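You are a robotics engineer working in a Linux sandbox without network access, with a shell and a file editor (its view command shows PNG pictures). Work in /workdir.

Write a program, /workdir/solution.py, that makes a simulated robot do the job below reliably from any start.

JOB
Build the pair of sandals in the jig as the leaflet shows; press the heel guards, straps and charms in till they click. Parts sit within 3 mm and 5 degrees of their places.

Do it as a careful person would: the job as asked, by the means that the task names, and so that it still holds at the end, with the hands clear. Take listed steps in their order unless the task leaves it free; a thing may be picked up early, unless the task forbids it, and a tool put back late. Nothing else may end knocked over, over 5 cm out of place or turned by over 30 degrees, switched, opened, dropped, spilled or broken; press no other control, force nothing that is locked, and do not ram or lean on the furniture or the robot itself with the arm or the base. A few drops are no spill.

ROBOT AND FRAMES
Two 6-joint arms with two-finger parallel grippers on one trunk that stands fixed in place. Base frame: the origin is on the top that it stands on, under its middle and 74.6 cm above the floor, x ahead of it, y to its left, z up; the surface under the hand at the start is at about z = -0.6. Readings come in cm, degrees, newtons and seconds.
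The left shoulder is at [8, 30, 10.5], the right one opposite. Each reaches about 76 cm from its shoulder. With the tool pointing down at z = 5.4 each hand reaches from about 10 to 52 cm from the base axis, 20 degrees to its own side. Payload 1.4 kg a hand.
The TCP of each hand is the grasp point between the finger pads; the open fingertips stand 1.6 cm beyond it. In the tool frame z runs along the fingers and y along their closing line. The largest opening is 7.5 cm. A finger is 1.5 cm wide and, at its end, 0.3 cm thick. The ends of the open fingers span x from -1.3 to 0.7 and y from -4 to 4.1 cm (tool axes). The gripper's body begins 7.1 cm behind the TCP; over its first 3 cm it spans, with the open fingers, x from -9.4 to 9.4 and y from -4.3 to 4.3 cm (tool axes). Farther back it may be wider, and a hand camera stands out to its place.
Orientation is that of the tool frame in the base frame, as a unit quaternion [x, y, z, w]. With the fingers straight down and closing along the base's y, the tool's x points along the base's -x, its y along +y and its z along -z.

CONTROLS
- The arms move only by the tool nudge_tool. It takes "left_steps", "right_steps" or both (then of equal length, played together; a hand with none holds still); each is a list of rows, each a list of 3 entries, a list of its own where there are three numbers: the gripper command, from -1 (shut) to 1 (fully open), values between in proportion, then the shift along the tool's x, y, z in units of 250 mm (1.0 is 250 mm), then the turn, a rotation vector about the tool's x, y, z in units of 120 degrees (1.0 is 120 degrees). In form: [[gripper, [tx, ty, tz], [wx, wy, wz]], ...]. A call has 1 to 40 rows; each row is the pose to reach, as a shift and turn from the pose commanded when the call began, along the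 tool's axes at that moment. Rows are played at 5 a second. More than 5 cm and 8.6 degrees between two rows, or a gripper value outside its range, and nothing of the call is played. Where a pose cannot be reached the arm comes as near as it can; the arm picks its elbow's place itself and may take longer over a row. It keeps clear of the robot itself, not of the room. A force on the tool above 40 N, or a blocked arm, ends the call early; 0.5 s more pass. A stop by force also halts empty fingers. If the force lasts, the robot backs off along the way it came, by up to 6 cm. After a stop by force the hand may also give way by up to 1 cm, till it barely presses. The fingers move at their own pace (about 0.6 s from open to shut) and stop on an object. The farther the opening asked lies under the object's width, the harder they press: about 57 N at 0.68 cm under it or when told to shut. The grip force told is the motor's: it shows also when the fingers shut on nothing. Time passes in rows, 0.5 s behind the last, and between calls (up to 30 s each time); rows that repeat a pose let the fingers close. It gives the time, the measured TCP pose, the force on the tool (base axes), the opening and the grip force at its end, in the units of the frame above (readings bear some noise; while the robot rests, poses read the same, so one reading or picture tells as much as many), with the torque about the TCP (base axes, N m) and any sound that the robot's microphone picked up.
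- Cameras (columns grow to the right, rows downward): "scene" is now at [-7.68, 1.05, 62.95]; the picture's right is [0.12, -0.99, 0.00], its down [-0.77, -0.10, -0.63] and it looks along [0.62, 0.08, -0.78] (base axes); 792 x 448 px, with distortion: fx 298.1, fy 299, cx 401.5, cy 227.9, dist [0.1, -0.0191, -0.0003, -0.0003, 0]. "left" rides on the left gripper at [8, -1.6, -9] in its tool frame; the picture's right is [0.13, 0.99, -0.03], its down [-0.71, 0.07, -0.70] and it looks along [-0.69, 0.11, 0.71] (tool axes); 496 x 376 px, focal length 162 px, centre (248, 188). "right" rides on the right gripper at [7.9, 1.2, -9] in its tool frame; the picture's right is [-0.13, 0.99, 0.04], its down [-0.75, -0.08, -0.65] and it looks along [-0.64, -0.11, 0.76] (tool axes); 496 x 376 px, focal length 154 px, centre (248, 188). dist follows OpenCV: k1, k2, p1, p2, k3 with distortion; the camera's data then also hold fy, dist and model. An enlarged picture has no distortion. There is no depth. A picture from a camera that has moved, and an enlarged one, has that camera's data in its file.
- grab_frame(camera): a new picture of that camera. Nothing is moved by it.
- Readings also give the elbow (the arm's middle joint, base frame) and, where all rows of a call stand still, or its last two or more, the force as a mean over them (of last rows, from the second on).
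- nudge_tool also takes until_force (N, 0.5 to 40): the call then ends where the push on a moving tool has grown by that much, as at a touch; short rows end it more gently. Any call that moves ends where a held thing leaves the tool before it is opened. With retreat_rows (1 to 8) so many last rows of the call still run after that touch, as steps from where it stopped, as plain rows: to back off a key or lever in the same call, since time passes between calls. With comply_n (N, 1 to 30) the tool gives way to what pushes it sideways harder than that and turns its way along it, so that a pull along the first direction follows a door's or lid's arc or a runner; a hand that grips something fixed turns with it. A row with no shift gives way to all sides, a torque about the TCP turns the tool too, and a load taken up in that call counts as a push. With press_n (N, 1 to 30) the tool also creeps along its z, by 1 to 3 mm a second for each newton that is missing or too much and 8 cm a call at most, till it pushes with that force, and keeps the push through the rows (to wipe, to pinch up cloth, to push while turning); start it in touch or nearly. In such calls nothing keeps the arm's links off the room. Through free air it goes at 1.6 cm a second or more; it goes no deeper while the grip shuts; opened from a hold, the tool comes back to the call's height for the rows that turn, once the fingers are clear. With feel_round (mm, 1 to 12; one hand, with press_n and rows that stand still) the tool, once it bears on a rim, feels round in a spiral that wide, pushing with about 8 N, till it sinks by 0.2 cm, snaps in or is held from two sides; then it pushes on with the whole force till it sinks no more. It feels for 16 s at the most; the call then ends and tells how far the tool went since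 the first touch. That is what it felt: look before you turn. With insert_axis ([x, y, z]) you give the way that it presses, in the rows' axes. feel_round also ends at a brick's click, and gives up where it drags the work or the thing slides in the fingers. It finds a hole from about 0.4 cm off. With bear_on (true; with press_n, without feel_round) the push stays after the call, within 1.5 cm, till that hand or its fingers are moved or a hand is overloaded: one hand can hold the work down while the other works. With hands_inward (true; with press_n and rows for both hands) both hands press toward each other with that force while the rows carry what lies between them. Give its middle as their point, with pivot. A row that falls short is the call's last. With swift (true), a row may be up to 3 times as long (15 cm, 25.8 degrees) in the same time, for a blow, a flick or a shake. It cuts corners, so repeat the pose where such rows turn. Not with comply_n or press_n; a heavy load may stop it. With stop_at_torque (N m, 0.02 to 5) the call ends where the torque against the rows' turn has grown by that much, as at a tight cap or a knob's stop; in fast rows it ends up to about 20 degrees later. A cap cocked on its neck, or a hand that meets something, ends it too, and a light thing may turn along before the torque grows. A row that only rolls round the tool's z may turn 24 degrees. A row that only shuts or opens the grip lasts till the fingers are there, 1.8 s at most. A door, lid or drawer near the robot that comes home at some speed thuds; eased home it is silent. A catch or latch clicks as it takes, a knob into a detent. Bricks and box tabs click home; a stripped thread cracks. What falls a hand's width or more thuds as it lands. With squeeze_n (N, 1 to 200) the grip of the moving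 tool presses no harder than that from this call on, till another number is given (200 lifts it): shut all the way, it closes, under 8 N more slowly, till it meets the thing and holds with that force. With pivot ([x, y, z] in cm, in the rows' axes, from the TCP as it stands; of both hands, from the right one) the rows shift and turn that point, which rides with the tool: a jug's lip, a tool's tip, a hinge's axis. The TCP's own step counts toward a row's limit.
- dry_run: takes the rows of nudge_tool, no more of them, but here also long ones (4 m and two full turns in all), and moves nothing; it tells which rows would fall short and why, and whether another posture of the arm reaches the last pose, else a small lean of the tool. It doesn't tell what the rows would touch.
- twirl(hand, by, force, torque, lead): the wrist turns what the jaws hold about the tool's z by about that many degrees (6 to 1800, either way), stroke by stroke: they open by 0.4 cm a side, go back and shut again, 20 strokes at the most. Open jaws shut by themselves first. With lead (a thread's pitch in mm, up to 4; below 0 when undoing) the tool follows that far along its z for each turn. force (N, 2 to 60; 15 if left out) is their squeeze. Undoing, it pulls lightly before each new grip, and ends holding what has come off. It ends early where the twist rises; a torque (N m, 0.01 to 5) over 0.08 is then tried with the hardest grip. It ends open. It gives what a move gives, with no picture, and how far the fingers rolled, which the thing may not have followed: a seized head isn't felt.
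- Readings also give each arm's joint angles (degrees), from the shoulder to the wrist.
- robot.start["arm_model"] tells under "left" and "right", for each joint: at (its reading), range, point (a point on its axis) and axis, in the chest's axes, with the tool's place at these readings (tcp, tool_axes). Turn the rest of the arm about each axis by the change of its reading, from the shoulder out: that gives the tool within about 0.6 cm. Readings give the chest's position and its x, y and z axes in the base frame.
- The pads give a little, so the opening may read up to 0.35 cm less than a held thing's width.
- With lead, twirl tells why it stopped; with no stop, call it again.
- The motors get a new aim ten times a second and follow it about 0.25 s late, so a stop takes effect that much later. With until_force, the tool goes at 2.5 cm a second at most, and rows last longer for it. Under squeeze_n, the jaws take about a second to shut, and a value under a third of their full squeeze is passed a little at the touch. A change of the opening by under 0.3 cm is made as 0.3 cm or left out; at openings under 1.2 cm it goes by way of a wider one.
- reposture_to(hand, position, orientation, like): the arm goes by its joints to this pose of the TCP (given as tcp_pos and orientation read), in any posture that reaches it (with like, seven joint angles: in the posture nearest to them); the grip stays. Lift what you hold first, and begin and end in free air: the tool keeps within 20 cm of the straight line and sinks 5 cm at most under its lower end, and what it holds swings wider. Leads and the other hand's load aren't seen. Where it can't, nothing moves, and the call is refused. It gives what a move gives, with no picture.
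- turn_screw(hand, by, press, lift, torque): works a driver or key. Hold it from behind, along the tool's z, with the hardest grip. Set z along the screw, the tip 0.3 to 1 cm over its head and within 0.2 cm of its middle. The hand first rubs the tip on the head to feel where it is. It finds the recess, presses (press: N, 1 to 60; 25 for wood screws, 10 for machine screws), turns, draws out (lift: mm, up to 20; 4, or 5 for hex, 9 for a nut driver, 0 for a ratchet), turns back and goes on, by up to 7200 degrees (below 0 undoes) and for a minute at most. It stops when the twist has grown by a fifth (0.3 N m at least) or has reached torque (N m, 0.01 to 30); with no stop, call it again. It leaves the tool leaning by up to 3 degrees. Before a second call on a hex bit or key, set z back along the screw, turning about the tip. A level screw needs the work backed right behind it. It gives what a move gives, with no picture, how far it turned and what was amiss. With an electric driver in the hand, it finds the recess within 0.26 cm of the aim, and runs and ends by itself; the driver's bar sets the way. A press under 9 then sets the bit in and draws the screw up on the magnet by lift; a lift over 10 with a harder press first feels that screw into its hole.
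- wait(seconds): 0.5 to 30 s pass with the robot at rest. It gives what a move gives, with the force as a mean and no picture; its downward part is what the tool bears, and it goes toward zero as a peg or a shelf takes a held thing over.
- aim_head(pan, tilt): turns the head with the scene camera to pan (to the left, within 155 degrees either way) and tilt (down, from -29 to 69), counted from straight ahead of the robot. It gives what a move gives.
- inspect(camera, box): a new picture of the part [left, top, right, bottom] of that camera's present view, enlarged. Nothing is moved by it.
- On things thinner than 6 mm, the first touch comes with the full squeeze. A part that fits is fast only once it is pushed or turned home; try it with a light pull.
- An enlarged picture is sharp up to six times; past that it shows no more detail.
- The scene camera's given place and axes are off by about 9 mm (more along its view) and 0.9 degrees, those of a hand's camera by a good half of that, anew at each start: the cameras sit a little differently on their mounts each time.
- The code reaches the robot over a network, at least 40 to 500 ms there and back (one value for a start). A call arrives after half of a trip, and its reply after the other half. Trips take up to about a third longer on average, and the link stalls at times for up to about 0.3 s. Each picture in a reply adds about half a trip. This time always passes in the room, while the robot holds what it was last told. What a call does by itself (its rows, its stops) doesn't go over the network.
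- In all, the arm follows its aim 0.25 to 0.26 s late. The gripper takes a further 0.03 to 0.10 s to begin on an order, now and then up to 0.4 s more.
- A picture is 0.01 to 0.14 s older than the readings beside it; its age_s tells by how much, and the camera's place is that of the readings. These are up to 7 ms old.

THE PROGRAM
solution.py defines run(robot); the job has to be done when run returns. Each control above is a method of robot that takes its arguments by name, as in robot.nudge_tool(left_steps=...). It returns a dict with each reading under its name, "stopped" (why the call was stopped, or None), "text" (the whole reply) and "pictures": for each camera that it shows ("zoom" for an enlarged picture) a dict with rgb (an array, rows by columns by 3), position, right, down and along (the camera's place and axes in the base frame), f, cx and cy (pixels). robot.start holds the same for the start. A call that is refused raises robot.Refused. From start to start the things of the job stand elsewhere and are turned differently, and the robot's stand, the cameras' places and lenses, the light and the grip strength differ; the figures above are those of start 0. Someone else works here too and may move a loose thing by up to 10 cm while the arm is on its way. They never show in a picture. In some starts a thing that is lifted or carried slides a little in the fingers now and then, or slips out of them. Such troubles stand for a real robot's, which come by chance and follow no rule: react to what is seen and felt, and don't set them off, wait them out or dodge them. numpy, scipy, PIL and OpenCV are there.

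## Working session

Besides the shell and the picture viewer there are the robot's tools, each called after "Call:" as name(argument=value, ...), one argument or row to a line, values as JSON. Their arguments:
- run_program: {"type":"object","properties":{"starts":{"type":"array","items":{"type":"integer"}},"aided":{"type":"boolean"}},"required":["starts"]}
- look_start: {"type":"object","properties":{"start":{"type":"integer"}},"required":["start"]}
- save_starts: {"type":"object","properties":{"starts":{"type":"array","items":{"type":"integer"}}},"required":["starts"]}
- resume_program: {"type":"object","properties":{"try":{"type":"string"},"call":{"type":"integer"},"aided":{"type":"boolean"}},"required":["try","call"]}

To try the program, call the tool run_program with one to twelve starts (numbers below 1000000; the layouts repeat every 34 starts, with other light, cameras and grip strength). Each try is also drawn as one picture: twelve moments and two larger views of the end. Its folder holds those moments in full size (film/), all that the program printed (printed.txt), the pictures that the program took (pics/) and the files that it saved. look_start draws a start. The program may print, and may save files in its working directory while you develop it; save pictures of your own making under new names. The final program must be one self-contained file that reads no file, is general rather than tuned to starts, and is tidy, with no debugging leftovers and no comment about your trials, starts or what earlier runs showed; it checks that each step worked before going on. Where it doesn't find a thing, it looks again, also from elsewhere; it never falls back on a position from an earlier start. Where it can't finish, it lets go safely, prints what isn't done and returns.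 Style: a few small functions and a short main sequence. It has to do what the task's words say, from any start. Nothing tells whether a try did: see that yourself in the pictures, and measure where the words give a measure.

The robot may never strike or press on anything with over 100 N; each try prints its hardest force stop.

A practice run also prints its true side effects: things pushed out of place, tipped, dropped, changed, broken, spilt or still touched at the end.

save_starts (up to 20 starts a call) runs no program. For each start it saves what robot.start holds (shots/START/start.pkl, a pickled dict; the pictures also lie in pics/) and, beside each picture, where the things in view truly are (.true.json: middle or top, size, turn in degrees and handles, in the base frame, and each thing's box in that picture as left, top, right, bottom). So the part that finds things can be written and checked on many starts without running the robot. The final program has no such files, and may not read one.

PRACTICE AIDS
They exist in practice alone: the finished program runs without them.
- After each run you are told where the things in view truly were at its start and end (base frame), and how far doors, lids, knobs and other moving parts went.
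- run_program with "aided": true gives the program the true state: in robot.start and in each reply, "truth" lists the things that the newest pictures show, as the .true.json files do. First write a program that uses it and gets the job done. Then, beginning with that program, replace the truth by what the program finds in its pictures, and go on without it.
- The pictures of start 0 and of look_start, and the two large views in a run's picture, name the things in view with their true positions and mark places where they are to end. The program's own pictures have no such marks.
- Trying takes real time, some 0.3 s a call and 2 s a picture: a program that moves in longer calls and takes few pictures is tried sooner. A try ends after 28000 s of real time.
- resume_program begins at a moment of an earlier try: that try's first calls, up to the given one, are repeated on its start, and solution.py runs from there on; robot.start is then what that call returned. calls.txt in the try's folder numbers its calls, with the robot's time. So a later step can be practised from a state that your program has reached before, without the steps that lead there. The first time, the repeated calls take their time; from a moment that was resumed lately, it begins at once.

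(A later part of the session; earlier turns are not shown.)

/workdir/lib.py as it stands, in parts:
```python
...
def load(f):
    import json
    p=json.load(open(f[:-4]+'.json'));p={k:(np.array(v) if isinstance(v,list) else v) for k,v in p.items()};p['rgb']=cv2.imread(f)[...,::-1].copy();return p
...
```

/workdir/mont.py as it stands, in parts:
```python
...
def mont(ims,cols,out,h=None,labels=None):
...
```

```bash
cd /workdir && cat src/1_geometry.py src/2_parts.py
```

```text
"""Builds the pair of sandals in the jig.

All poses are 4 x 4 matrices (cm, degrees) in the jig's frame: the origin is on the table under the
jig's middle, x points to the right foot, y to the toes and z up. Parts are found by matching
their outlines in the pictures, and both arms are calibrated by looking at the jig.
"""
import itertools
from collections import namedtuple

import cv2
import numpy as np
from scipy import fft, ndimage
from scipy.interpolate import CubicSpline
from scipy.optimize import least_squares
from scipy.spatial import ConvexHull
from scipy.spatial.transform import Rotation

cv2.setNumThreads(1)
RANDOM = np.random.default_rng(0)
norm = np.linalg.norm


class Trouble(Exception):
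    """A step that did not work out."""


# ------------------------------------------------------------------ poses

def turn(axis, angle):
    """Turn(s) about 'x', 'y' or 'z'."""
    angle = np.radians(angle)
    i, j = {'x': (1, 2), 'y': (2, 0), 'z': (0, 1)}[axis]
    T = np.zeros(np.shape(angle) + (4, 4)) + np.eye(4)
    T[..., i, i] = T[..., j, j] = np.cos(angle)
    T[..., j, i] = np.sin(angle)
    T[..., i, j] = -T[..., j, i]
    return T


def pose(p=(0, 0, 0), R=np.eye(3)):
    T = np.zeros(np.broadcast_shapes(np.shape(p)[:-1], R.shape[:-2]) + (4, 4)) + np.eye(4)
    T[..., :3, :3], T[..., :3, 3] = R[..., :3, :3], p
    return T


def lift(height):
    return pose((0, 0, height))


def spin(vector):
    return Rotation.from_rotvec(vector, degrees=True).as_matrix()


def angles(T):
    return Rotation.from_matrix(T[..., :3, :3]).as_rotvec(degrees=True)


def inv(T):
    R = np.swapaxes(T[..., :3, :3], -1, -2)
    return pose(-(R @ T[..., :3, 3:])[..., 0], R)


def move(T, points):
    """Points as the pose(s) place them."""
    turned = np.asarray(points, float) @ np.swapaxes(T[..., :3, :3], -1, -2)
    return turned + (T[..., None, :3, 3] if np.ndim(points) > 1 else T[..., :3, 3])


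def gap(A, B):
    """Shift and turn, along the world's axes, that lead from A to B."""
    return np.concatenate([B[..., :3, 3] - A[..., :3, 3], angles(B @ inv(A))], -1)


def nudged(T, step):
    return pose(T[:3, 3] + step[:3], spin(step[3:]) @ T[:3, :3])


def unit(v):
    return v / (norm(v, axis=-1, keepdims=True) + 1e-12)


def tilt(T):
    return np.degrees(np.arccos(np.clip(T[..., 2, 2], -1, 1)))


def righted(down):
    """The least turn that makes this direction point down."""
    axis = np.cross(down, (0, 0, -1.)) + (1e-9, 0, 0)
    return pose(R=spin(unit(axis) * np.degrees(np.arccos(np.clip(-down[2], -1, 1)))))


def heading(T):
    return np.degrees(np.arctan2(T[1, 0] - T[0, 1], T[0, 0] + T[1, 1]))


# ------------------------------------------------------------------ outlines and solids

def arc(radius, first, last, count, centre=(0, 0)):
    a = np.radians(np.linspace(first, last, count))
    return np.c_[np.cos(a), np.sin(a)] * radius + centre


def circle(radius, count=20, centre=(0, 0)):
    return arc(radius, 0, 360, count + 1, centre)[:-1]


def rounded(width, length, radius, count=4):
    corners = np.array([(1, 1), (-1, 1), (-1, -1), (1, -1)]) * (width / 2 - radius, length / 2 - radius)
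    return np.vstack([arc(radius, 90 * k, 90 * k + 90, count, c) for k, c in enumerate(corners)])


def smooth(outline, count):
    closed = np.vstack([outline, outline[:1]])
    spline = CubicSpline(np.arange(len(closed)), closed, bc_type='periodic')
    return spline(np.arange(count) * len(outline) / count)


def grow(outline, by):
    along = unit(np.roll(outline, -1, 0) - outline)
    both = along + np.roll(along, 1, 0)
    return outline + both[:, ::-1] * (1, -1) * 2 * by / (both * both).sum(1, keepdims=True)


def mirror(outline):
    return np.asarray(outline)[::-1] * (-1, 1)


def ring(outline, z):
    return np.c_[outline, np.full(len(outline), float(z))]


def skin(*rings):
    """Triangles that join these rings."""
    a = np.array(rings, float)
    b = np.roll(a, -1, 1)
    tri = np.concatenate([np.stack(c, 2).reshape(-1, 3, 3) for c in ((a[:-1], b[:-1], b[1:]), (a[:-1], b[1:], a[1:]))])
    return tri[norm(np.cross(tri[:, 1] - tri[:, 0], tri[:, 2] - tri[:, 0]), axis=1) > 1e-9]


def loft(*rings):
    """Triangles of the closed solid through these rings."""
    first, last = (np.zeros_like(r) + np.mean(r, 0) for r in (rings[0], rings[-1]))
    tri = skin(first, *rings, last)
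    return tri if np.linalg.det(tri).sum() > 0 else tri[:, ::-1]


def prism(outline, bottom, top):
    return loft(ring(outline, bottom), ring(outline, top))


def cavity(outline, bottom, top):
    return skin(ring(grow(outline, .01), top), ring(outline, top), ring(outline, bottom), ring(grow(outline, -.01), bottom))


class Mesh:
    """A shape's triangles, with samples along its edges: place, direction and the two faces' normals."""

    def __init__(self, solids, step, shown=None, like=None):
        self.tri, self.step = np.concatenate(solids), step
        normals = unit(np.cross(self.tri[:, 1] - self.tri[:, 0], self.tri[:, 2] - self.tri[:, 0]))
        a, b = self.tri.reshape(-1, 3), np.roll(self.tri, -1, 1).reshape(-1, 3)
        index = {(tuple(p), tuple(q)): i for i, (p, q) in enumerate(zip(a.round(5), b.round(5)))}
        pairs = np.array([(i, index[q, p]) for (p, q), i in index.items() if index.get((q, p), -1) > i])
        pairs = pairs[(normals[pairs[:, 0] // 3] * normals[pairs[:, 1] // 3]).sum(1) < .9999]
        self.pair = pairs = like.pair if like else pairs  # DEV
        start, span = a[pairs[:, 0]], (b - a)[pairs[:, 0]]
        counts = np.maximum(1, np.round(norm(span, axis=1) / step)).astype(int)
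        self.count = counts = like.count if like else counts  # DEV
        i = np.repeat(np.arange(len(pairs)), counts)
        self.points = start[i] + span[i] * np.concatenate([(np.arange(n) + .5) / n for n in counts])[:, None]
        self.along, self.face1, self.face2 = unit(span)[i], normals[pairs[i, 0] // 3], normals[pairs[i, 1] // 3]
        self.weight = np.minimum(1, (norm(span, axis=1) / counts)[i] / step) * (shown(self.points) if shown else 1)
        self.sharp = (self.face1 * self.face2).sum(1) < .72
        self.convex = (np.cross(self.face1, self.face2) * self.along).sum(1) > 0
        corners = np.unique(a.round(4), axis=0)
        self.hull = corners[ConvexHull(corners).vertices]
        self.middle = (corners.min(0) + corners.max(0)) / 2
        self.size = 2 * norm(corners - self.middle, axis=1).max()


# ------------------------------------------------------------------ the jig and the parts (right foot)

JIG_TOP, POCKET_FLOOR, SOLE_HEIGHT = .98, .37, 2.09
POCKET = smooth(np.array([
    (-.2, -8.65), (1.45, -8.4), (2.75, -7.12), (3.12, -5.05), (3.35, -2.03), (3.58, .98), (3.6, 4.01), (3.01, 6.46),
    (1.53, 8.13), (-.4, 8.58), (-2.18, 7.96), (-3.24, 6.32), (-3.55, 3.97), (-3.48, 1.01), (-3.26, -1.99),
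    (-3.06, -5), (-2.75, -6.99), (-1.76, -8.24)]), 54)
HEEL = (0, -5.62)
TOE = np.array([(2.13, 6.82), (1.53, 7.44), (.815, 7.85), (-.1, 8.03), (-1.05, 7.91), (-1.88, 7.49)])
FLANK = np.array([(2.144, -5.935), (2.544, -1.53), (2.544, 1.33), (2.97, 1.33), (2.97, 5.45), (2.544, 5.45)])
RECESS = np.vstack([FLANK, (2.544, 6.11), TOE, (-2.544, 6.65), mirror(FLANK), arc(2.57, 187, 353, 11, HEEL)])
BED = np.vstack([(2.47, -1.53), (2.47, 6.11), TOE - .068 * unit(TOE - (0, 5.3)), (-2.47, 6.6), (-2.47, -1.53),
                 arc(2.09, 186, 354, 13, HEEL)])
ROUND_AT, SQUARE_AT = (0, -5.42), (0, 3.18)
PLATE = rounded(21, 21, .5)
POCKETS = POCKET + (5, 0), mirror(POCKET + (5, 0))
JIG = Mesh([prism(PLATE, POCKET_FLOOR, JIG_TOP), prism(PLATE, 0, POCKET_FLOOR - .001),
            *(cavity(o, POCKET_FLOOR, JIG_TOP) for o in POCKETS)], .5, lambda p: abs(p[:, 2] - POCKET_FLOOR + .001) > 1e-4)
SOLE = grow(POCKET, -.09)
BED_HEIGHT, CUSHION_HEIGHT, GUARD_HEIGHT, STRAP_HEIGHT, HEAD, PEG = .88, .8, 3.6, 4.6, .8, .6
ROUND, SQUARE = circle(1.5), rounded(3.4, 3, .8)
RACK = rounded(21.5, 2.4, .05, 2)


def sole_mesh(flip):
    return Mesh([prism(flip(SOLE), -SOLE_HEIGHT, 0), cavity(flip(RECESS), -.5, 0),
                 cavity(circle(1.57, 20, ROUND_AT), -1.28, -.5), cavity(rounded(3.54, 3.13, .865) + SQUARE_AT, -1.28, -.5)], .3)


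def guard_mesh():
    section = np.array([(2.25, GUARD_HEIGHT), (2.54, GUARD_HEIGHT), (2.54, 0), (2.25, 0)])
    return Mesh([loft(*[np.c_[np.outer(section[:, 0], way), section[:, 1]] for way in arc(1, 191, 349, 13)])], .15)


def strap_mesh():
    ways = np.vstack([(1, 0), arc(1, 0, 90, 7)])
    half = np.vstack([(2.92, 1), ways[1:] * (2.04, 1.9) + (.88, 2.7)])
    outer = np.vstack([half, mirror(half)])
    inner = outer - .37 * np.vstack([ways, mirror(ways)])
    band = loft(*[np.array([(o[0], -2.8, o[1]), (o[0], 2.8, o[1]), (i[0], 2.8, i[1]), (i[0], -2.8, i[1])]) for o, i in zip(outer, inner)])
    tabs = [prism(rounded(.3, 3.98, .01, 2) + (x, .4), 0, 1.001) for x in (-2.765, 2.765)]
    holes = [cavity(circle(.27, 12, (0, y)), STRAP_HEIGHT - .37, STRAP_HEIGHT) for y in (-1.9, 0, 1.9)]
    return Mesh([band, *tabs, *holes], .2, lambda p: abs(p[:, 2] - 1.001) > 1e-4)


def charm_mesh(outline):
    peg = loft(ring(circle(.15, 12), -PEG), ring(circle(.25, 12), .2 - PEG), ring(circle(.25, 12), .001))
    return Mesh([prism(outline, 0, HEAD), peg], .08)


def both_halves(half):
    """A closed outline from its right half, which runs from the heel end to the toe end."""
    return np.vstack([half, mirror(half[1:-1])])


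def five_times(half):
    """A five-fold outline from half a sector, which runs from a notch to the point at the toe end."""
    sector = np.vstack([half, mirror(half[1:-1])])
    return np.vstack([sector @ turn('z', 72 * k)[:2, :2].T for k in range(5)])


CHARMS = {
    'cloud': both_halves(np.array([(0, -.45), (.6, -.45), (.82, -.34), (.9, -.12), (.8, .12), (.62, .2), (.45, .22), (.36, .48), (.2, .61), (0, .65)])),
    'ball': circle(.8),
    'star': five_times(np.array([(.3, .41), (.08, .85), (0, .9)])),
    'diamond': rounded(1.35, 1.35, .2) @ turn('z', 45)[:2, :2],
    'heart': both_halves(np.array([(0, -.72), (.08, -.68), (.7, 0), (.8, .27), (.7, .55), (.4, .7), (.16, .63), (0, .5)])),
    'flower': five_times(np.array([(.33, .46), (.26, .65), (.14, .75), (0, .78)]))}
```

```bash
cd /workdir && cat src/3_vision.py
```

```text
# ------------------------------------------------------------------ fitting shapes to pictures

def camera_pose(picture):
    u, _, v = np.linalg.svd(np.array([picture['right'], picture['down'], picture['along']], float).T)
    return pose(picture['position'], u @ v)


class View:
    """A picture with the pose of its camera, and how light grey looks to that camera."""

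    def __init__(self, picture, T, white=np.full(3, 150.)):
        self.rgb, self.T, self.white, self.blurs = picture['rgb'], T, white, {}
        self.focal = np.array([picture['f'], picture.get('fy') or picture['f']])
        self.centre = np.array([picture['cx'], picture['cy']]) - .5
        self.lens = np.zeros(2) if picture.get('dist') is None else picture['dist'][:2]
        self.size = np.array(self.rgb.shape[1::-1])

    def pixels(self, seen):
        """Pixels of points that are given in the camera's frame."""
        ray = seen[..., :2] / np.maximum(seen[..., 2:], 1e-3)
        if any(self.lens):
            r2 = np.minimum((ray * ray).sum(-1, keepdims=True), 3)
            ray = ray * (1 + self.lens[0] * r2 + self.lens[1] * r2 * r2)
        return ray * self.focal + self.centre

    def project(self, points):
        return self.pixels(move(inv(self.T), points))

    def shows(self, pixels, border=0):
        return ((pixels >= border) & (pixels <= self.size - 1 - border)).all(-1)

    def blurred(self, scale):
        if scale not in self.blurs:
            self.blurs[scale] = cv2.GaussianBlur(self.rgb.astype('f'), (0, 0), .7 * scale)
        return self.blurs[scale]


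def hidden(points, triangles):
    """Which points lie behind the back faces among the triangles, seen from the origin."""
    volume = np.linalg.det(triangles)
    triangles, volume = triangles[volume > 1e-9], volume[volume > 1e-9].astype('f')
    a, b, c = (points.astype('f') @ np.cross(triangles[:, i - 1], triangles[:, i]).T.astype('f') for i in range(3))
    nearer = (1 - .04 / norm(points, axis=1)).astype('f')[:, None]
    return ((a >= 0) & (b >= 0) & (c >= 0) & ((a + b + c) * nearer > volume)).any(1)


Edges = namedtuple('Edges', 'index pixels normals outline weight')


def edges(mesh, T, view, blockers=None):
    """The edge samples in sight; on the outline, their normals point outward."""
    C = inv(view.T) @ T
    sight = unit(inv(C)[:3, 3] - mesh.points)
    front1, front2 = (mesh.face1 * sight).sum(1), (mesh.face2 * sight).sum(1)
    outline = (front1 * front2 < 0) & mesh.convex
    crease = mesh.sharp & (front1 > .05) & (front2 > .05)
    seen = move(C, mesh.points)
    pixels = view.pixels(seen)
    i = np.flatnonzero((outline | crease) & (mesh.weight > 0) & (seen[:, 2] > 2) & view.shows(pixels, 3))
    triangles = move(C, mesh.tri)
    if blockers is not None:
        triangles = np.r_[triangles, move(inv(view.T), blockers)]
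    i = i[~hidden(seen[i], triangles)]
    along = view.pixels(seen[i] + .01 * mesh.along[i] @ C[:3, :3].T) - pixels[i]
    length = np.minimum(1, 100 * norm(along, axis=1) * seen[i, 2] / view.focal[0])
    normals = unit(along)[:, ::-1] * (-1, 1) * np.where(front1[i] > 0, 1, -1)[:, None]
    return Edges(i, pixels[i], normals, outline[i], length * mesh.weight[i])


def scan(view, found, scale):
    """Offsets (pixels) and strengths of the picture's edges across each sample."""
    steps = np.arange(-9, 10) * scale
    across, along = found.normals[:, None, None], found.normals[:, None, None, ::-1] * (1, -1)
    grid = found.pixels[:, None, None] + across * steps[:, None, None] + along * scale * np.array([[-1.2], [0], [1.2]])
    colours = cv2.remap(view.blurred(scale), grid.astype('f').reshape(len(grid), -1, 2), None, cv2.INTER_LINEAR,
                        borderMode=cv2.BORDER_REPLICATE).reshape(len(grid), -1, 3, 3).mean(2)
    change = colours[:, 2:] - colours[:, :-2]
    contrast = np.sqrt((change.mean(2) ** 2 + 3 * change.var(2)) / (colours[:, 1:-1].mean(2) + 15))
    a, b, c = contrast[:, :-2], contrast[:, 1:-1], contrast[:, 2:]
    peak = (b > a) & (b >= c)
    offsets = steps[2:-2] + scale * peak * (c - a) / np.maximum(2 * (2 * b - a - c), 1e-6)
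    return offsets, peak * b * b / (b * b + .5)


def match_edges(mesh, T, view, found, offsets, strengths, width):
    """For each sample: how its pixel follows the pose, the miss to its likeliest edge, and that edge's worth."""
    points = move(T, mesh.points[found.index])
    seen = move(inv(view.T), points)
    pixels, normals = view.pixels(seen), found.normals
    misses = offsets - ((pixels - found.pixels) * normals).sum(1)[:, None]
    worths = strengths * np.exp(-.5 * (misses / width) ** 2)
    best = np.arange(len(points)), worths.argmax(1)
    slope = np.c_[normals * view.focal, -(normals * (pixels - view.centre)).sum(1)] / seen[:, 2:] @ view.T[:3, :3].T
    slopes = np.c_[slope, np.radians(np.cross(points - T[:3, 3], slope))]
    return np.c_[slopes, misses[best], worths[best], found.weight]


def fit(mesh, guess, views, spread, blockers=None, scales=(4, 2, 1, 1), axes=np.eye(3), start=None):
    """The pose near the guess at which the shape's edges lie on those in the views, and the share that do."""
    T = guess if start is None else start
    prior = np.kron(np.eye(2), axes.T) / np.array(spread)[:, None]
    prior = prior.T @ prior
    for scale in scales:
        scans = [(view, edges(mesh, T, view, blockers)) for view in views]
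        scans = [(view, found, *scan(view, found, scale)) for view, found in scans if len(found.index) > 5]
        if not scans:
            return T, 0.
        for width in scale * np.array([3, 2.2, 1.6, 1.2, .9, .7]):
            rows = np.vstack([match_edges(mesh, T, *s, width) for s in scans])
            slopes, (miss, worth, weight) = rows[:, :6], rows[:, 6:].T
            trusted = slopes.T * weight * worth / (worth + .15) / (4 * width * width)
            T = nudged(T, np.linalg.solve(prior + trusted @ slopes, trusted @ miss - prior @ gap(guess, T)))
    return T, weight @ worth / weight.sum()


def edge_field(image):
    """Each pixel's edge strength (0 to 1) and the doubled angle of its gradient, as a complex number."""
    image = image.astype('f')
    grey = image.mean(2, keepdims=True)
    image = grey + 1.7 * (image - grey)
    slope = (cv2.Sobel(image, -1, 1, 0) + 1j * cv2.Sobel(image, -1, 0, 1)) / 4
    field = (slope * slope).mean(2) / (grey[..., 0] + 15)
    return field / (abs(field) + 1)


# Hue (degrees), its tolerance and the range of saturation, after white balance
COLOURS = {'blue': (-153, 20, .3, 9), 'pink': (-15, 16, .25, .8), 'cream': (53, 14, .27, .62), 'orange': (32, 13, .5, 9),
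           'teal': (178, 18, .3, 9), 'yellow': (53, 12, .58, 9), 'green': (115, 25, .3, 9), 'red': (2, 15, .5, 9),
           'purple': (-88, 25, .22, 9), 'white': (0, 999, -1, .09)}


def chroma(balanced):
    """Colour as a complex number: its angle is the hue, its length the saturation."""
    red, green, blue = np.moveaxis(np.log(balanced + .03), -1, 0)
    return red - (green + blue) / 2 + .866j * (green - blue)


def tint(balanced, colour):
    """How much each pixel looks like this colour, from 0 to 1."""
    hue, tolerance, least, most = COLOURS[colour]
    c = chroma(balanced)
    off = np.degrees(np.angle(c * np.exp(-1j * np.radians(hue)).astype('F')))
    inside = np.minimum(abs(c) - least, most - abs(c)) / .1 + .5
    bright = (balanced.max(-1) - (.5 if colour == 'white' else .08)) / .15
    return (np.exp(-(off / tolerance) ** 4) * inside.clip(0, 1) * bright.clip(0, 1)).astype('f')


def evidence(image, white, colour, border):
    """Maps of how well an outline (16 directions) or a crease (8) would lie on each pixel."""
    image = cv2.GaussianBlur(image.astype('f'), (0, 0), .6)
    field, shade = edge_field(image), tint(image / white.astype('f'), colour) if colour else None
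    ways = np.exp(2j * np.pi * np.arange(16) / 16).astype('F')
    creases = [abs(field) * ((field / (abs(field) + 1e-6) / way ** 2).real.clip(0, 1)) ** 2 for way in ways[:8]]
    outlines = []
    for k, way in enumerate(ways):
        inside, outside = (ndimage.shift(shade, (step * way.imag, step * way.real), order=1) for step in (1.8, -1.8)) if colour else (.3, 0)
        outlines.append(creases[k % 8] + inside * (1 - outside) - .6)
    maps = [cv2.GaussianBlur(m.astype('f'), (0, 0), .8) for m in outlines + [.6 * (c - .2) for c in creases]]
    return np.pad(maps, ((0, 0), (border, border), (border, border)))


def search(mesh, poses, view, reach, colour=None, blockers=None, detail=50):
    """Slides each pose across the view, by up to `reach` cm, to where it matches best: scores and poses."""
    depth = move(inv(view.T), move(poses[0], mesh.middle))[2]
    scale = min(1., detail * depth / (mesh.size * view.focal[0]))
    per_cm = scale * view.focal[0] / depth
    r = int(reach * per_cm) + 1
    small = cv2.resize(view.rgb, None, fx=scale, fy=scale, interpolation=cv2.INTER_AREA)
    windows = np.lib.stride_tricks.sliding_window_view(evidence(small, view.white, colour, r + 1), (2 * r + 1,) * 2, (1, 2))
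    scores, slid = [], []
    for T in poses:
        found = edges(mesh, T, view, blockers)
        x, y = ((found.pixels + .5) * scale + .5).round().astype(int).T
        way = np.round(np.arctan2(*found.normals.T[::-1]) * 8 / np.pi).astype(int)
        total = np.tensordot(found.weight.astype('f'), windows[np.where(found.outline, way % 16, 16 + way % 8), y, x], 1)
        dy, dx = np.unravel_index(total.argmax(), total.shape)
        scores.append(total.max() * mesh.step / (3 * mesh.size))
        slid.append(pose(view.T[:3, :2] @ (dx - r, dy - r) / per_cm) @ T)
    return np.array(scores), np.array(slid)
```

```bash
cd /workdir && cat src/4_arm.py src/5_survey.py solution.py dev.py t9.py
```

```text
# ------------------------------------------------------------------ the arms

LINKS = [('z', (0, 0, 0)), ('y', (2, 0, 0)), ('y', (0, 0, 26.4)), ('y', (-6, 0, 24.5)), ('x', (0, 0, 7.4)), ('z', (0, 0, 0))]
TOOL = pose((4.4, 0, 16.63))
LIMITS = np.array([(-145, 145), (-88, 118), (2, 175), (-88, 88), (-88, 88), (-118, 118)])
FRICTION = np.array([.25, .7, -.55, .55, .55, .4])  # how far each joint trails its command, signed for dithering
DOWN = turn('y', 180)
WIDEST, TIP = 7.5, 1.6
# A finger's cross-sections: z, back and front x, inner and outer y
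FINGER = np.array([(TIP, -.5, .65, .005, .2), (-1.1, -3, .65, .08, .68), (-3, -5, .65, .2, 1.5), (-5.2, -8.5, .65, .28, 2.55)])


def chain(q):
    """Frames of the six joints and of the tool, in the arm's own frame."""
    frames = [np.eye(4)]
    for j, (axis, offset) in enumerate(LINKS):
        frames.append(frames[-1] @ pose(offset) @ turn(axis, q[..., j]))
    return np.stack(frames[1:] + [frames[-1] @ TOOL], -3)


def forward(q):
    return chain(q)[..., -1, :, :]


def inverse(T):
    """Joint angles for tool poses in the arm's own frame; NaN where out of reach."""
    wrist = (T @ inv(TOOL))[..., :3, 3]
    q1 = np.arctan2(wrist[..., 1], wrist[..., 0])
    R = turn('z', -np.degrees(q1)) @ T
    pitch = (np.arctan2(R[..., 0, 2], R[..., 2, 2]) + np.pi / 4) % (2 * np.pi) - np.pi / 4
    x, z = norm(wrist[..., :2], axis=-1) - 2 - 7.4 * np.sin(pitch), wrist[..., 2] - 7.4 * np.cos(pitch)
    upper, fore = 26.4, np.hypot(6, 24.5)
    cos = (x * x + z * z - upper ** 2 - fore ** 2) / (2 * upper * fore)
    bend = np.arccos(np.where(abs(cos) < .97, cos, np.nan))
    q2 = np.arctan2(x, z) - np.arctan2(fore * np.sin(bend), upper + fore * np.cos(bend))
    q3 = bend + np.arctan2(6, 24.5)
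    q5, q6 = -np.arcsin(np.clip(R[..., 1, 2], -1, 1)), np.arctan2(R[..., 1, 0], R[..., 1, 1])
    return np.degrees(np.stack([q1, q2, q3, pitch - q2 - q3, q5, q6], -1))


def leeway(q):
    """Degrees to the nearest joint limit."""
    return np.nan_to_num(np.minimum(q - LIMITS[:, 0], LIMITS[:, 1] - q).min(-1), nan=-99)


def gravity_loads(q):
    """Rough moments of the arm's weight about its joints."""
    frames = chain(q)
    places, axes = frames[..., :6, :3, 3], np.stack([frames[..., j, :3, 'xyz'.index(a)] for j, (a, _) in enumerate(LINKS)], -2)
    masses = np.array([0, .6, 1.1, .75, .65, .8])
    centres = np.concatenate([places[..., :5, :], move(frames[..., 5, :, :], [(.5, 0, 7)])], -2)
    levers = np.einsum('jk,...kx->...jx', np.triu(np.ones((6, 6))) * masses, centres) - masses[::-1].cumsum()[::-1, None] * places
    return (np.cross(levers, (0, 0, -.1)) * axes).sum(-1)


def finger_rings(width, side):
    return [np.array([(x, side * (y + width / 2), z) for x, y in ((back, inner), (front, inner), (front, outer), (back, outer))])
            for z, back, front, inner, outer in FINGER]


class Arm:
    """One arm: what its motors read (`read`), where its joints truly are (`q`), and its moves."""

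    # Calibration terms: base pose, camera mount, joint offsets, sag under gravity, backlash
    USUAL = np.array([[0] * 6, [0] * 6, [0] * 6, [0, .04, 0, .3, .3, 0], [-.18, -.02, 0, 0, -.02, -.07]])
    SPREAD = np.array([[1.5, 1.5, 1.5, 1, 1.5, 2], [.4, .4, .4, .5, .5, .5], [1e-3, 1, 1.5, 2, 2, 2],
                       [1e-3, .04, .08, .2, .2, .2], [.06, .03, .03, .03, .03, .05]])

    def __init__(self, robot, side, stand):
        self.robot, self.side = robot, side
        self.mounting = pose((6, 30 if side == 'left' else -30, 10.5))
        self.picture = robot.start['pictures'][side]
        self.given_base, self.given_mount = stand @ self.mounting, inv(self.tool_reading(robot.start)) @ inv(self.mounting) @ camera_pose(self.picture)
        self.sightings, self.bias, self.grip, self.width = [], np.zeros(6), 1., WIDEST
        self.use(self.USUAL)
        self.take_readings(robot.start)
        self.synchronise()

    def use(self, terms):
        self.terms, self.base = terms, nudged(self.given_base, terms[0])
        self.mount = self.given_mount @ nudged(np.eye(4), terms[1])

    def errors(self, read, drive=0.):
        return self.terms[2] + self.terms[3] * gravity_loads(read) + self.terms[4] * np.tanh(4 * drive)

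    def tool_reading(self, reply):
        R = Rotation.from_quat(reply[self.side + '_orientation']).as_matrix()
        return inv(self.mounting) @ pose(reply[self.side + '_tcp_pos'], R)

    def take_readings(self, reply):
        """Blends the joint readings with the tool's finer position reading."""
        a, sign = reply[self.side + '_joint angles'], -1 if self.side == 'left' else 1
        read = np.array([sign * a[0], a[1], a[3], a[4], sign * (a[5] - 90), sign * a[6]])
        tool, places = self.tool_reading(reply), forward(read + np.r_[np.zeros((1, 6)), .01 * np.eye(6)])
        slopes = gap(places[0], places[1:]).T / .01
        trust = slopes.T / np.array([.015, .015, .015, .08, .08, .08]) ** 2
        self.read = read + np.linalg.solve(np.eye(6) / .04 ** 2 + trust @ slopes, trust @ gap(places[0], tool))
        self.reply, self.width = reply, reply[self.side + '_grip_width']

    def synchronise(self):
        """Commands the present pose outright, so that the next rows start from a known command."""
        self.command = self.read
        T = self.mounting @ forward(self.read)
        self.take_readings(self.robot.reposture_to(hand=self.side, position=T[:3, 3].tolist(), like=self.reply[self.side + '_joint angles'],
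                                                   orientation=Rotation.from_matrix(T[:3, :3]).as_quat().tolist()))

    @property
    def q(self):
        return self.read + self.errors(self.read, self.command - self.read)

    @property
    def tool(self):
        return self.place(self.q)

    def place(self, q):
        return self.base @ forward(q)

    def joints(self, T):
        return inverse(inv(self.base) @ T)

    def leeway(self, q):
        return leeway(q - self.terms[2])

    def calibrate(self):
        """Fits the arm's errors to all sightings of things whose pose is known."""
        read, drive, seen, truth, trust = (np.array(column) for column in zip(*self.sightings))

        def misses(x):
            self.use(x.reshape(5, 6) * self.SPREAD + self.USUAL)
            placed = self.place(read + self.errors(read, drive)) @ self.mount @ seen
            return np.r_[(gap(truth, placed) * trust).ravel(), x]
        best = least_squares(misses, ((self.terms - self.USUAL) / self.SPREAD).ravel(), loss='soft_l1', f_scale=2.5, max_nfev=20)
        return misses(best.x)[:-30].reshape(-1, 6)

    def rows(self, commands):
        steps = inv(forward(self.command)) @ forward(commands)
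        return {self.side + '_steps': [[self.grip, (s[:3, 3] / 25).tolist(), (w / 120).tolist()] for s, w in zip(steps, angles(steps))]}

    def play(self, commands, **options):
        for first in range(0, len(commands), 24):
            part = np.array(commands[first:first + 24])
            self.take_readings(self.robot.nudge_tool(**self.rows(part), **options))
            self.command = part[-1]
            if self.reply['stopped'] or 'short' in self.reply['text']:
                why = self.reply['stopped'] or 'the arm fell short'
                self.synchronise()
                raise Trouble(why)

    def commands(self, path):
        return path - self.errors(path - self.terms[2]) + self.bias

    def view(self, point, size):
        """An enlarged picture of the ball of this size around the point."""
        camera = self.tool @ self.mount
        box = zoom_box(View(self.picture, camera), point, size)
        return View(self.robot.inspect(camera=self.side, box=box)['pictures']['zoom'], camera)


def zoom_box(whole, point, size):
    half = max(whole.size[1] / 12, whole.focal[0] * size / 2 / max(move(inv(whole.T), point)[2], 3))
    middle = np.clip(whole.project(point), np.minimum(half, whole.size / 2), np.maximum(whole.size - half, whole.size / 2))
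    return np.r_[np.maximum(middle - half, 0), np.minimum(middle + half, whole.size)].round().astype(int).tolist()


# ------------------------------------------------------------------ maps of the table

TABLE = np.array([(-60, -43), (60, 37)])  # its corners; walls stand at its left and far edges


class Chart:
    """A regular grid over part of the table; rows run along y."""

    def __init__(self, low, high, step):
        self.low, self.step = np.asarray(low, float), step
        self.shape = tuple(np.round((np.asarray(high) - low) / step).astype(int)[::-1] + 1)

    def cells(self, points):
        return (np.asarray(points)[..., :2] - self.low) / self.step

    def points(self, height=0.):
        y, x = np.indices(self.shape, 'f')
        return np.dstack([x * self.step + self.low[0], y * self.step + self.low[1], np.full_like(x, height)])

    def lookup(self, image, points):
        x, y = np.moveaxis(np.nan_to_num(self.cells(points)).round().astype(int), -1, 0)
        return image[y.clip(0, self.shape[0] - 1), x.clip(0, self.shape[1] - 1)]

    def paint(self, image, outline, value):
        cv2.fillPoly(image, [np.round(self.cells(outline) * 16).astype('int32')], float(value), shift=4)


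def mosaic(views, chart, height):
    """What the views show on the level plane at this height, and where they show anything."""
    points = chart.points(height)
    image, weight = np.zeros(chart.shape + (3,), 'f'), np.zeros(chart.shape, 'f')
    for view in views:
        rows, columns = np.nonzero(view.shows(view.project(points[::8, ::8]), -20))
        if len(rows):
            area = np.s_[max(0, 8 * rows.min() - 8):8 * rows.max() + 9, max(0, 8 * columns.min() - 8):8 * columns.max() + 9]
            pixels = view.project(points[area]).astype('f')
            inside = np.minimum(pixels, view.size - 1 - pixels).min(-1).clip(0, 20)
            image[area] += cv2.remap(view.rgb, pixels, None, cv2.INTER_LINEAR) * inside[..., None]
            weight[area] += inside
    return image / np.maximum(weight, 1e-3)[..., None], weight > 0


def match_outlines(views, chart, height, outlines, turns, colour=None):
    """For each cell: how well level outlines at this height, centred there, lie on edges, and at which turn."""
    image, shown = mosaic(views, chart, height)
    field = edge_field(cv2.GaussianBlur(image, (0, 0), .6)) * ndimage.binary_erosion(shown, iterations=3)
    shape = [fft.next_fast_len(n + int(16 / chart.step)) for n in chart.shape]
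    spectrum = fft.fft2(ndimage.gaussian_filter(field, .8).astype('F'), shape)
    corners = [o @ (1, 1j) for o in outlines]
    sides = [(a, b - a, int(abs(b - a) / chart.step * 2) + 1) for c in corners for a, b in zip(c, np.roll(c, -1))]
    samples = np.concatenate([a + span * (np.arange(n) + .5) / n for a, span, n in sides]) / chart.step
    normals = np.concatenate([np.full(n, -span ** 2 / abs(span) / n) for _, span, n in sides])
    best, best_turn = np.full(chart.shape, -1, 'f'), np.zeros(chart.shape, 'f')
    for angle in turns:
        way, template = np.exp(1j * np.radians(angle)), np.zeros(shape, 'F')
        at = samples * way
        np.add.at(template, (at.imag.round().astype(int), at.real.round().astype(int)), normals * way ** 2 / abs(normals).sum())
        score = fft.ifft2(spectrum * fft.fft2(template).conj()).real[:chart.shape[0], :chart.shape[1]]
        best_turn[score > best] = angle
        best = np.maximum(best, score)
    return best, best_turn


def peaks(chart, height, score, turns, count, apart):
    """The best matches that lie this far apart, as (score, pose)."""
    score, found = score.copy(), []
    for _ in range(count):
        y, x = np.unravel_index(score.argmax(), score.shape)
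        found.append((score[y, x], pose((*(chart.low + chart.step * np.array([x, y])), height)) @ turn('z', turns[y, x])))
        cv2.circle(score, (int(x), int(y)), int(apart / chart.step), -1, -1)
    return found


def find_jig(view):
    """The jig's pose in the frame that the view's camera is given in."""
    chart = Chart((10, -50), (66, 50), .35)
    matches = match_outlines([view], chart, .5, [PLATE, *POCKETS], np.arange(-150, -29, 3))
    score, T = peaks(chart, .5 - JIG_TOP, *matches, 1, 1)[0]
    return T, score
import sys,pickle,time
sys.path.insert(0,'/workdir')
from sandals import *
def tiles(robot,whole):
    x,y=np.meshgrid(np.arange(-8,76,2.),np.arange(-76,77,2.));u=whole.project(np.stack([x,y,0*x],-1).reshape(-1,3));u=u[whole.shows(u)]
    w,h=whole.size//4;lo=np.maximum(u.min(0),0);out=[]
    for top in np.arange(lo[1],u[:,1].max(),h-8):
        top=min(top,whole.size[1]-h);row=u[(u[:,1]>top)&(u[:,1]<top+h),0]
        n=int(np.ceil((np.ptp(row)-10)/(w-10)))
        for left in np.linspace(row.min(),row.max()-w,n):
            r=robot.inspect(camera='scene',box=[int(left),int(top),int(left+w),int(top+h)]);out.append((r['pictures']['zoom'],r.get('truth')))
    return out
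def run(robot):
    t0=time.time()
    arms=[Arm(robot,s,np.eye(4)) for s in('left','right')]
    robot.aim_head(pan=0,tilt=60);p=robot.grab_frame(camera='scene')['pictures']['scene'];whole=View(p,camera_pose(p))
    D=dict(whole=p,sets=[])
    D['sets'].append((tiles(robot,whole),[a.read for a in arms]))
    for a in arms:
        via=np.array([0,-3,105,78,0,0]);end=np.array([0,-5 if a.side=='left' else -30,60,85,0,0])
        a.play(np.r_[np.linspace(a.read,via,8)[1:],np.linspace(via,end,14)[1:]])
    D['sets'].append((tiles(robot,whole),[a.read for a in arms]))
    D['whole2']=robot.grab_frame(camera='scene')['pictures']['scene']
    for s,_ in D['sets']:
        for p,_ in s:p['rgb']=cv2.imencode('.png',p['rgb'])[1]
    pickle.dump(D,open('survey.pkl','wb'));print(time.time()-t0,len(D['sets'][0][0]))
from sandals import *
import pickle,glob,time
from mont import mont
np.set_printoptions(precision=2,suppress=True,linewidth=170)
def show(im,f='v/a.png',g=.75):cv2.imwrite(f,(255*(np.clip(im,0,255)/255)**g).astype('uint8')[...,::-1])
def bgr(im,g=.75):return np.ascontiguousarray((255*(np.clip(im,0,255)/255)**g).astype('uint8')[...,::-1])
def draw(view,items,scale=1,blockers=None):
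    im=cv2.resize(bgr(view.rgb),None,fx=scale,fy=scale,interpolation=cv2.INTER_CUBIC)
    for m,T in items:
        e=edges(m,T,view,blockers)
        for p,o in zip(e.pixels,e.outline):cv2.circle(im,tuple(int(round((c+.5)*scale-.5)) for c in p),1,(0,0,255) if o else (255,0,0),-1)
    return im
def unpack(p):
    if p['rgb'].ndim<3:p['rgb']=cv2.imdecode(p['rgb'],1)
    return p
import json,glob,collections,numpy as np
def things(s):
    seen={}
    for f in glob.glob(f'shots/{s}/pics/*.true.json'):
        for t in json.load(open(f))['things']:seen[t['name'],tuple(t['centre'])]=t
    return list(seen.values())
if __name__=='__main__':
  for s in(0,34,68,1,35,69):print(s,[(t['name'].split()[0][:5]+t['name'].split()[-1][:2],*[round(c) for c in t['centre'][:2]],int(t['yaw'])) for t in things(s)][:9])
  R=collections.defaultdict(list)
  for s in list(range(36))+[68,69]:
    for t in things(s):
        x,y=t['centre'][:2];R[t['name'].split()[-1]].append((round(np.hypot(x-6,abs(y)-30)),s))
  for k,v in R.items():v.sort();print(k,len(v),v[:5],v[-12:])
```

View /workdir/start0/pics/000_scene.png

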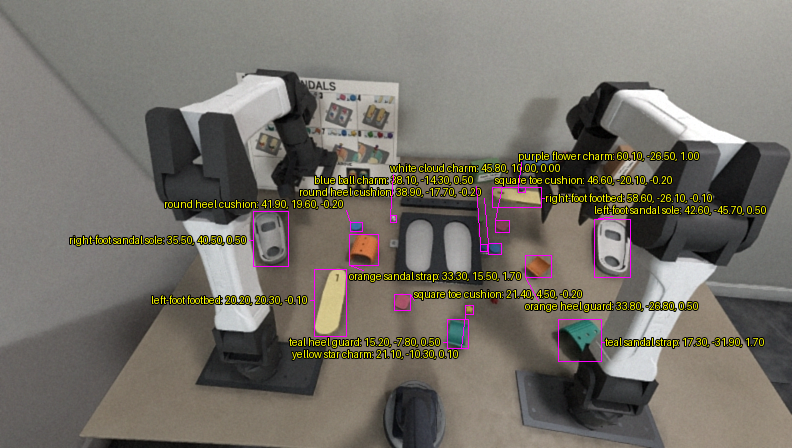

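```bash
cd /workdir && cat mont.py; python3 -c "
import json
d=json.load(open('shots/0/pics/000_scene.true.json'))
print(d.keys())
for t in d['things']: print(t)
" | cut -c1-330; ls runs/005_start0/pics runs/016_start2; nproc; free -g
```

```text
import sys,cv2,numpy as np
def mont(ims,cols,out,h=None,labels=None):
    ims=[cv2.imread(i) if isinstance(i,str) else i for i in ims]
    h=h or max(i.shape[0] for i in ims)
    ims=[cv2.resize(i,(int(i.shape[1]*h/i.shape[0]),h),interpolation=cv2.INTER_AREA if h<i.shape[0] else cv2.INTER_CUBIC) for i in ims]
    if labels:
        for i,l in zip(ims,labels):cv2.putText(i,str(l),(3,14),0,.45,(0,0,0),3);cv2.putText(i,str(l),(3,14),0,.45,(0,255,255),1)
    rows=[np.hstack(ims[k:k+cols]) for k in range(0,len(ims),cols)]
    W=max(r.shape[1] for r in rows)
    cv2.imwrite(out,np.vstack([np.pad(r,((0,0),(0,W-r.shape[1]),(0,0))) for r in rows]))
if __name__=='__main__':
    g=float(sys.argv[3]);fs=sys.argv[4:]
    mont([(255*(cv2.imread(f)/255)**g).astype('uint8') for f in fs],int(sys.argv[1]),'v/a.png',int(sys.argv[2]),[f.split('/')[-1][:-4] for f in fs])
dict_keys(['time_s', 'things'])
{'name': 'left-foot sandal sole', 'centre': [42.6, -45.7, 0.5], 'size': [7.0, 17.0, 2.1], 'yaw': -108.0, 'tilt': 0, 'foot_top_z': [-0.6, 1.5], 'box': [594, 219, 630, 277]}
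{'name': 'round heel cushion', 'centre': [41.9, 19.6, -0.2], 'size': [3.0, 3.0, 0.8], 'yaw': 24.0, 'tilt': 0, 'foot_top_z': [-0.6, 0.2], 'box': [350, 222, 362, 231]}
{'name': 'square toe cushion', 'centre': [21.4, 4.5, -0.2], 'size': [3.4, 3.0, 0.8], 'yaw': 162.0, 'tilt': 0, 'foot_top_z': [-0.6, 0.2], 'box': [394, 294, 410, 310]}
{'name': 'left-foot footbed', 'centre': [20.2, 20.3, -0.1], 'size': [4.9, 15.6, 0.9], 'yaw': 94.0, 'tilt': 0, 'foot_top_z': [-0.6, 0.3], 'box': [314, 269, 346, 336]}
{'name': 'right-foot sandal sole', 'centre': [35.5, 40.5, 0.5], 'size': [7.0, 17.0, 2.1], 'yaw': -61.0, 'tilt': 0, 'foot_top_z': [-0.6, 1.5], 'box': [253, 211, 288, 266]}
{'name': 'round heel cushion', 'centre': [38.9, -17.7, -0.2], 'size': [3.0, 3.0, 0.8], 'yaw': -42.0, 'tilt': 0, 'foot_top_z': [-0.6, 0.2], 'box': [488, 243, 501, 254]}
{'name': 'square toe cushion', 'centre': [46.6, -20.1, -0.2], 'size': [3.4, 3.0, 0.8], 'yaw': 146.0, 'tilt': 0, 'foot_top_z': [-0.6, 0.2], 'box': [495, 220, 509, 232]}
{'name': 'right-foot footbed', 'centre': [58.6, -26.1, -0.1], 'size': [4.9, 15.6, 0.9], 'yaw': 175.0, 'tilt': 0, 'foot_top_z': [-0.6, 0.3], 'box': [492, 187, 541, 207]}
{'name': 'orange heel guard', 'centre': [33.8, -26.8, 0.5], 'size': [5.0, 2.1, 3.6], 'yaw': 134.0, 'tilt': 90, 'foot_top_z': [-0.6, 1.6], 'box': [525, 255, 551, 277]}
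{'name': 'orange sandal strap', 'centre': [33.3, 15.5, 1.7], 'size': [5.8, 5.6, 4.6], 'yaw': 85.0, 'tilt': 0, 'foot_top_z': [-0.6, 4.0], 'box': [349, 234, 378, 265]}
{'name': 'yellow star charm', 'centre': [21.1, -10.3, 0.1], 'size': [1.7, 1.6, 1.4], 'yaw': -25.0, 'tilt': 0, 'foot_top_z': [-0.6, 0.8], 'box': [465, 305, 473, 314]}
{'name': 'blue ball charm', 'centre': [38.1, -14.3, 0.5], 'size': [1.6, 1.6, 1.4], 'yaw': 117.0, 'tilt': 23, 'foot_top_z': [-0.5, 1.6], 'box': [480, 244, 487, 251]}
{'name': 'white cloud charm', 'centre': [45.8, 10.0, 0.0], 'size': [1.8, 1.1, 1.4], 'yaw': 38.0, 'tilt': 90, 'foot_top_z': [-0.6, 0.6], 'box': [390, 215, 396, 222]}
{'name': 'teal heel guard', 'centre': [15.2, -7.8, 0.5], 'size': [5.0, 2.1, 3.6], 'yaw': -8.0, 'tilt': 90, 'foot_top_z': [-0.6, 1.6], 'box': [447, 319, 468, 348]}
{'name': 'teal sandal strap', 'centre': [17.3, -31.9, 1.7], 'size': [5.8, 5.6, 4.6], 'yaw': -153.0, 'tilt': 0, 'foot_top_z': [-0.6, 4.0], 'box': [558, 319, 601, 361]}
{'name': 'purple flower charm', 'centre': [60.1, -26.5, 1.0], 'size': [1.5, 1.5, 1.4], 'yaw': 105.0, 'tilt': 0, 'foot_top_z': [0.3, 1.7], 'box': [518, 187, 525, 192]}
runs/005_start0/pics:
000_left.json
000_left.png
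000_right.json
000_right.png
000_scene.json
000_scene.png
003_zoom.json
003_zoom.png
004_zoom.json
004_zoom.png
005_zoom.json
005_zoom.png
006_zoom.json
006_zoom.png
007_zoom.json
007_zoom.png
008_zoom.json
008_zoom.png

runs/016_start2:
calls.txt
film
film.png
pics
printed.txt
solution.py
survey.pkl
2
               total        used        free      shared  buff/cache   available
Mem:               3           0           3           0           0           3
Swap:              0           0           0
```

```bash
cd /workdir && sed -n 1,200p models.py | grep -n "def geo" -A32; ls runs/011_start0/pics | wc -l
```

```text
44:def geo(path='runs/011_start0/data.pkl'):
45-    import pickle,os
46-    d=pickle.load(open(path,'rb'));f=path+'.cal'
47-    for e in d['data']:e['q']={s:ik(s,e['T'][s]) for s in SIGN}
48-    if os.path.exists(f):cal=pickle.load(open(f,'rb'))
49-    else:
50-        cal=Calib(d['J'],d['M'])
51-        for e in d['data']:
52-            if e['tag']=='jig':
53-                v=View(e['pic']);J,sc=multifit(JIG,d['J'],[v],(20,20,20,50,50,50))
54-                if sc>.65:cal.obs.append((e['side'],e['q'][e['side']],e['qc'][e['side']],inv(v.T)@J))
55-        r=cal.solve();print(len(r),r.std(0),cal.J,cal.x);pickle.dump(cal,open(f,'wb'))
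56-    for e in d['data']:
57-        s=e['side'];e['v']=View(e['pic'],cal.cam(s,e['q'][s],e['qc'][s]))
58-    return d['data'],cal
59-def vortho(v,F,w,h,res):
60-    x,y=np.meshgrid(np.arange(-w/2,w/2,res)+res/2,-(np.arange(-h/2,h/2,res)+res/2))
61-    u=v.at(move(F,np.stack([x,y,0*x],-1).reshape(-1,3))).reshape(*x.shape,2).astype('f')
62-    return cv2.remap(v.rgb,u,None,cv2.INTER_CUBIC)
238
```

```bash
cd /workdir && cat > t14.py <<'E'
import pickle,cv2,numpy as np
from mont import mont
d=pickle.load(open('runs/011_start0/data.pkl','rb'))
e=[x for x in d['data'] if x['tag'] in('rack',)]
print(len(e),e[0].keys(),e[0]['pic']['rgb'].shape)
ims=[(255*(x['pic']['rgb'][...,::-1]/255)**.55).astype('uint8') for x in e[:6]]
mont(ims,3,'v/a.png',330)
E
python3 t14.py
```

```text
4 dict_keys(['tag', 'side', 'pic', 'T', 'qc', 'w']) (376, 496, 3)
```

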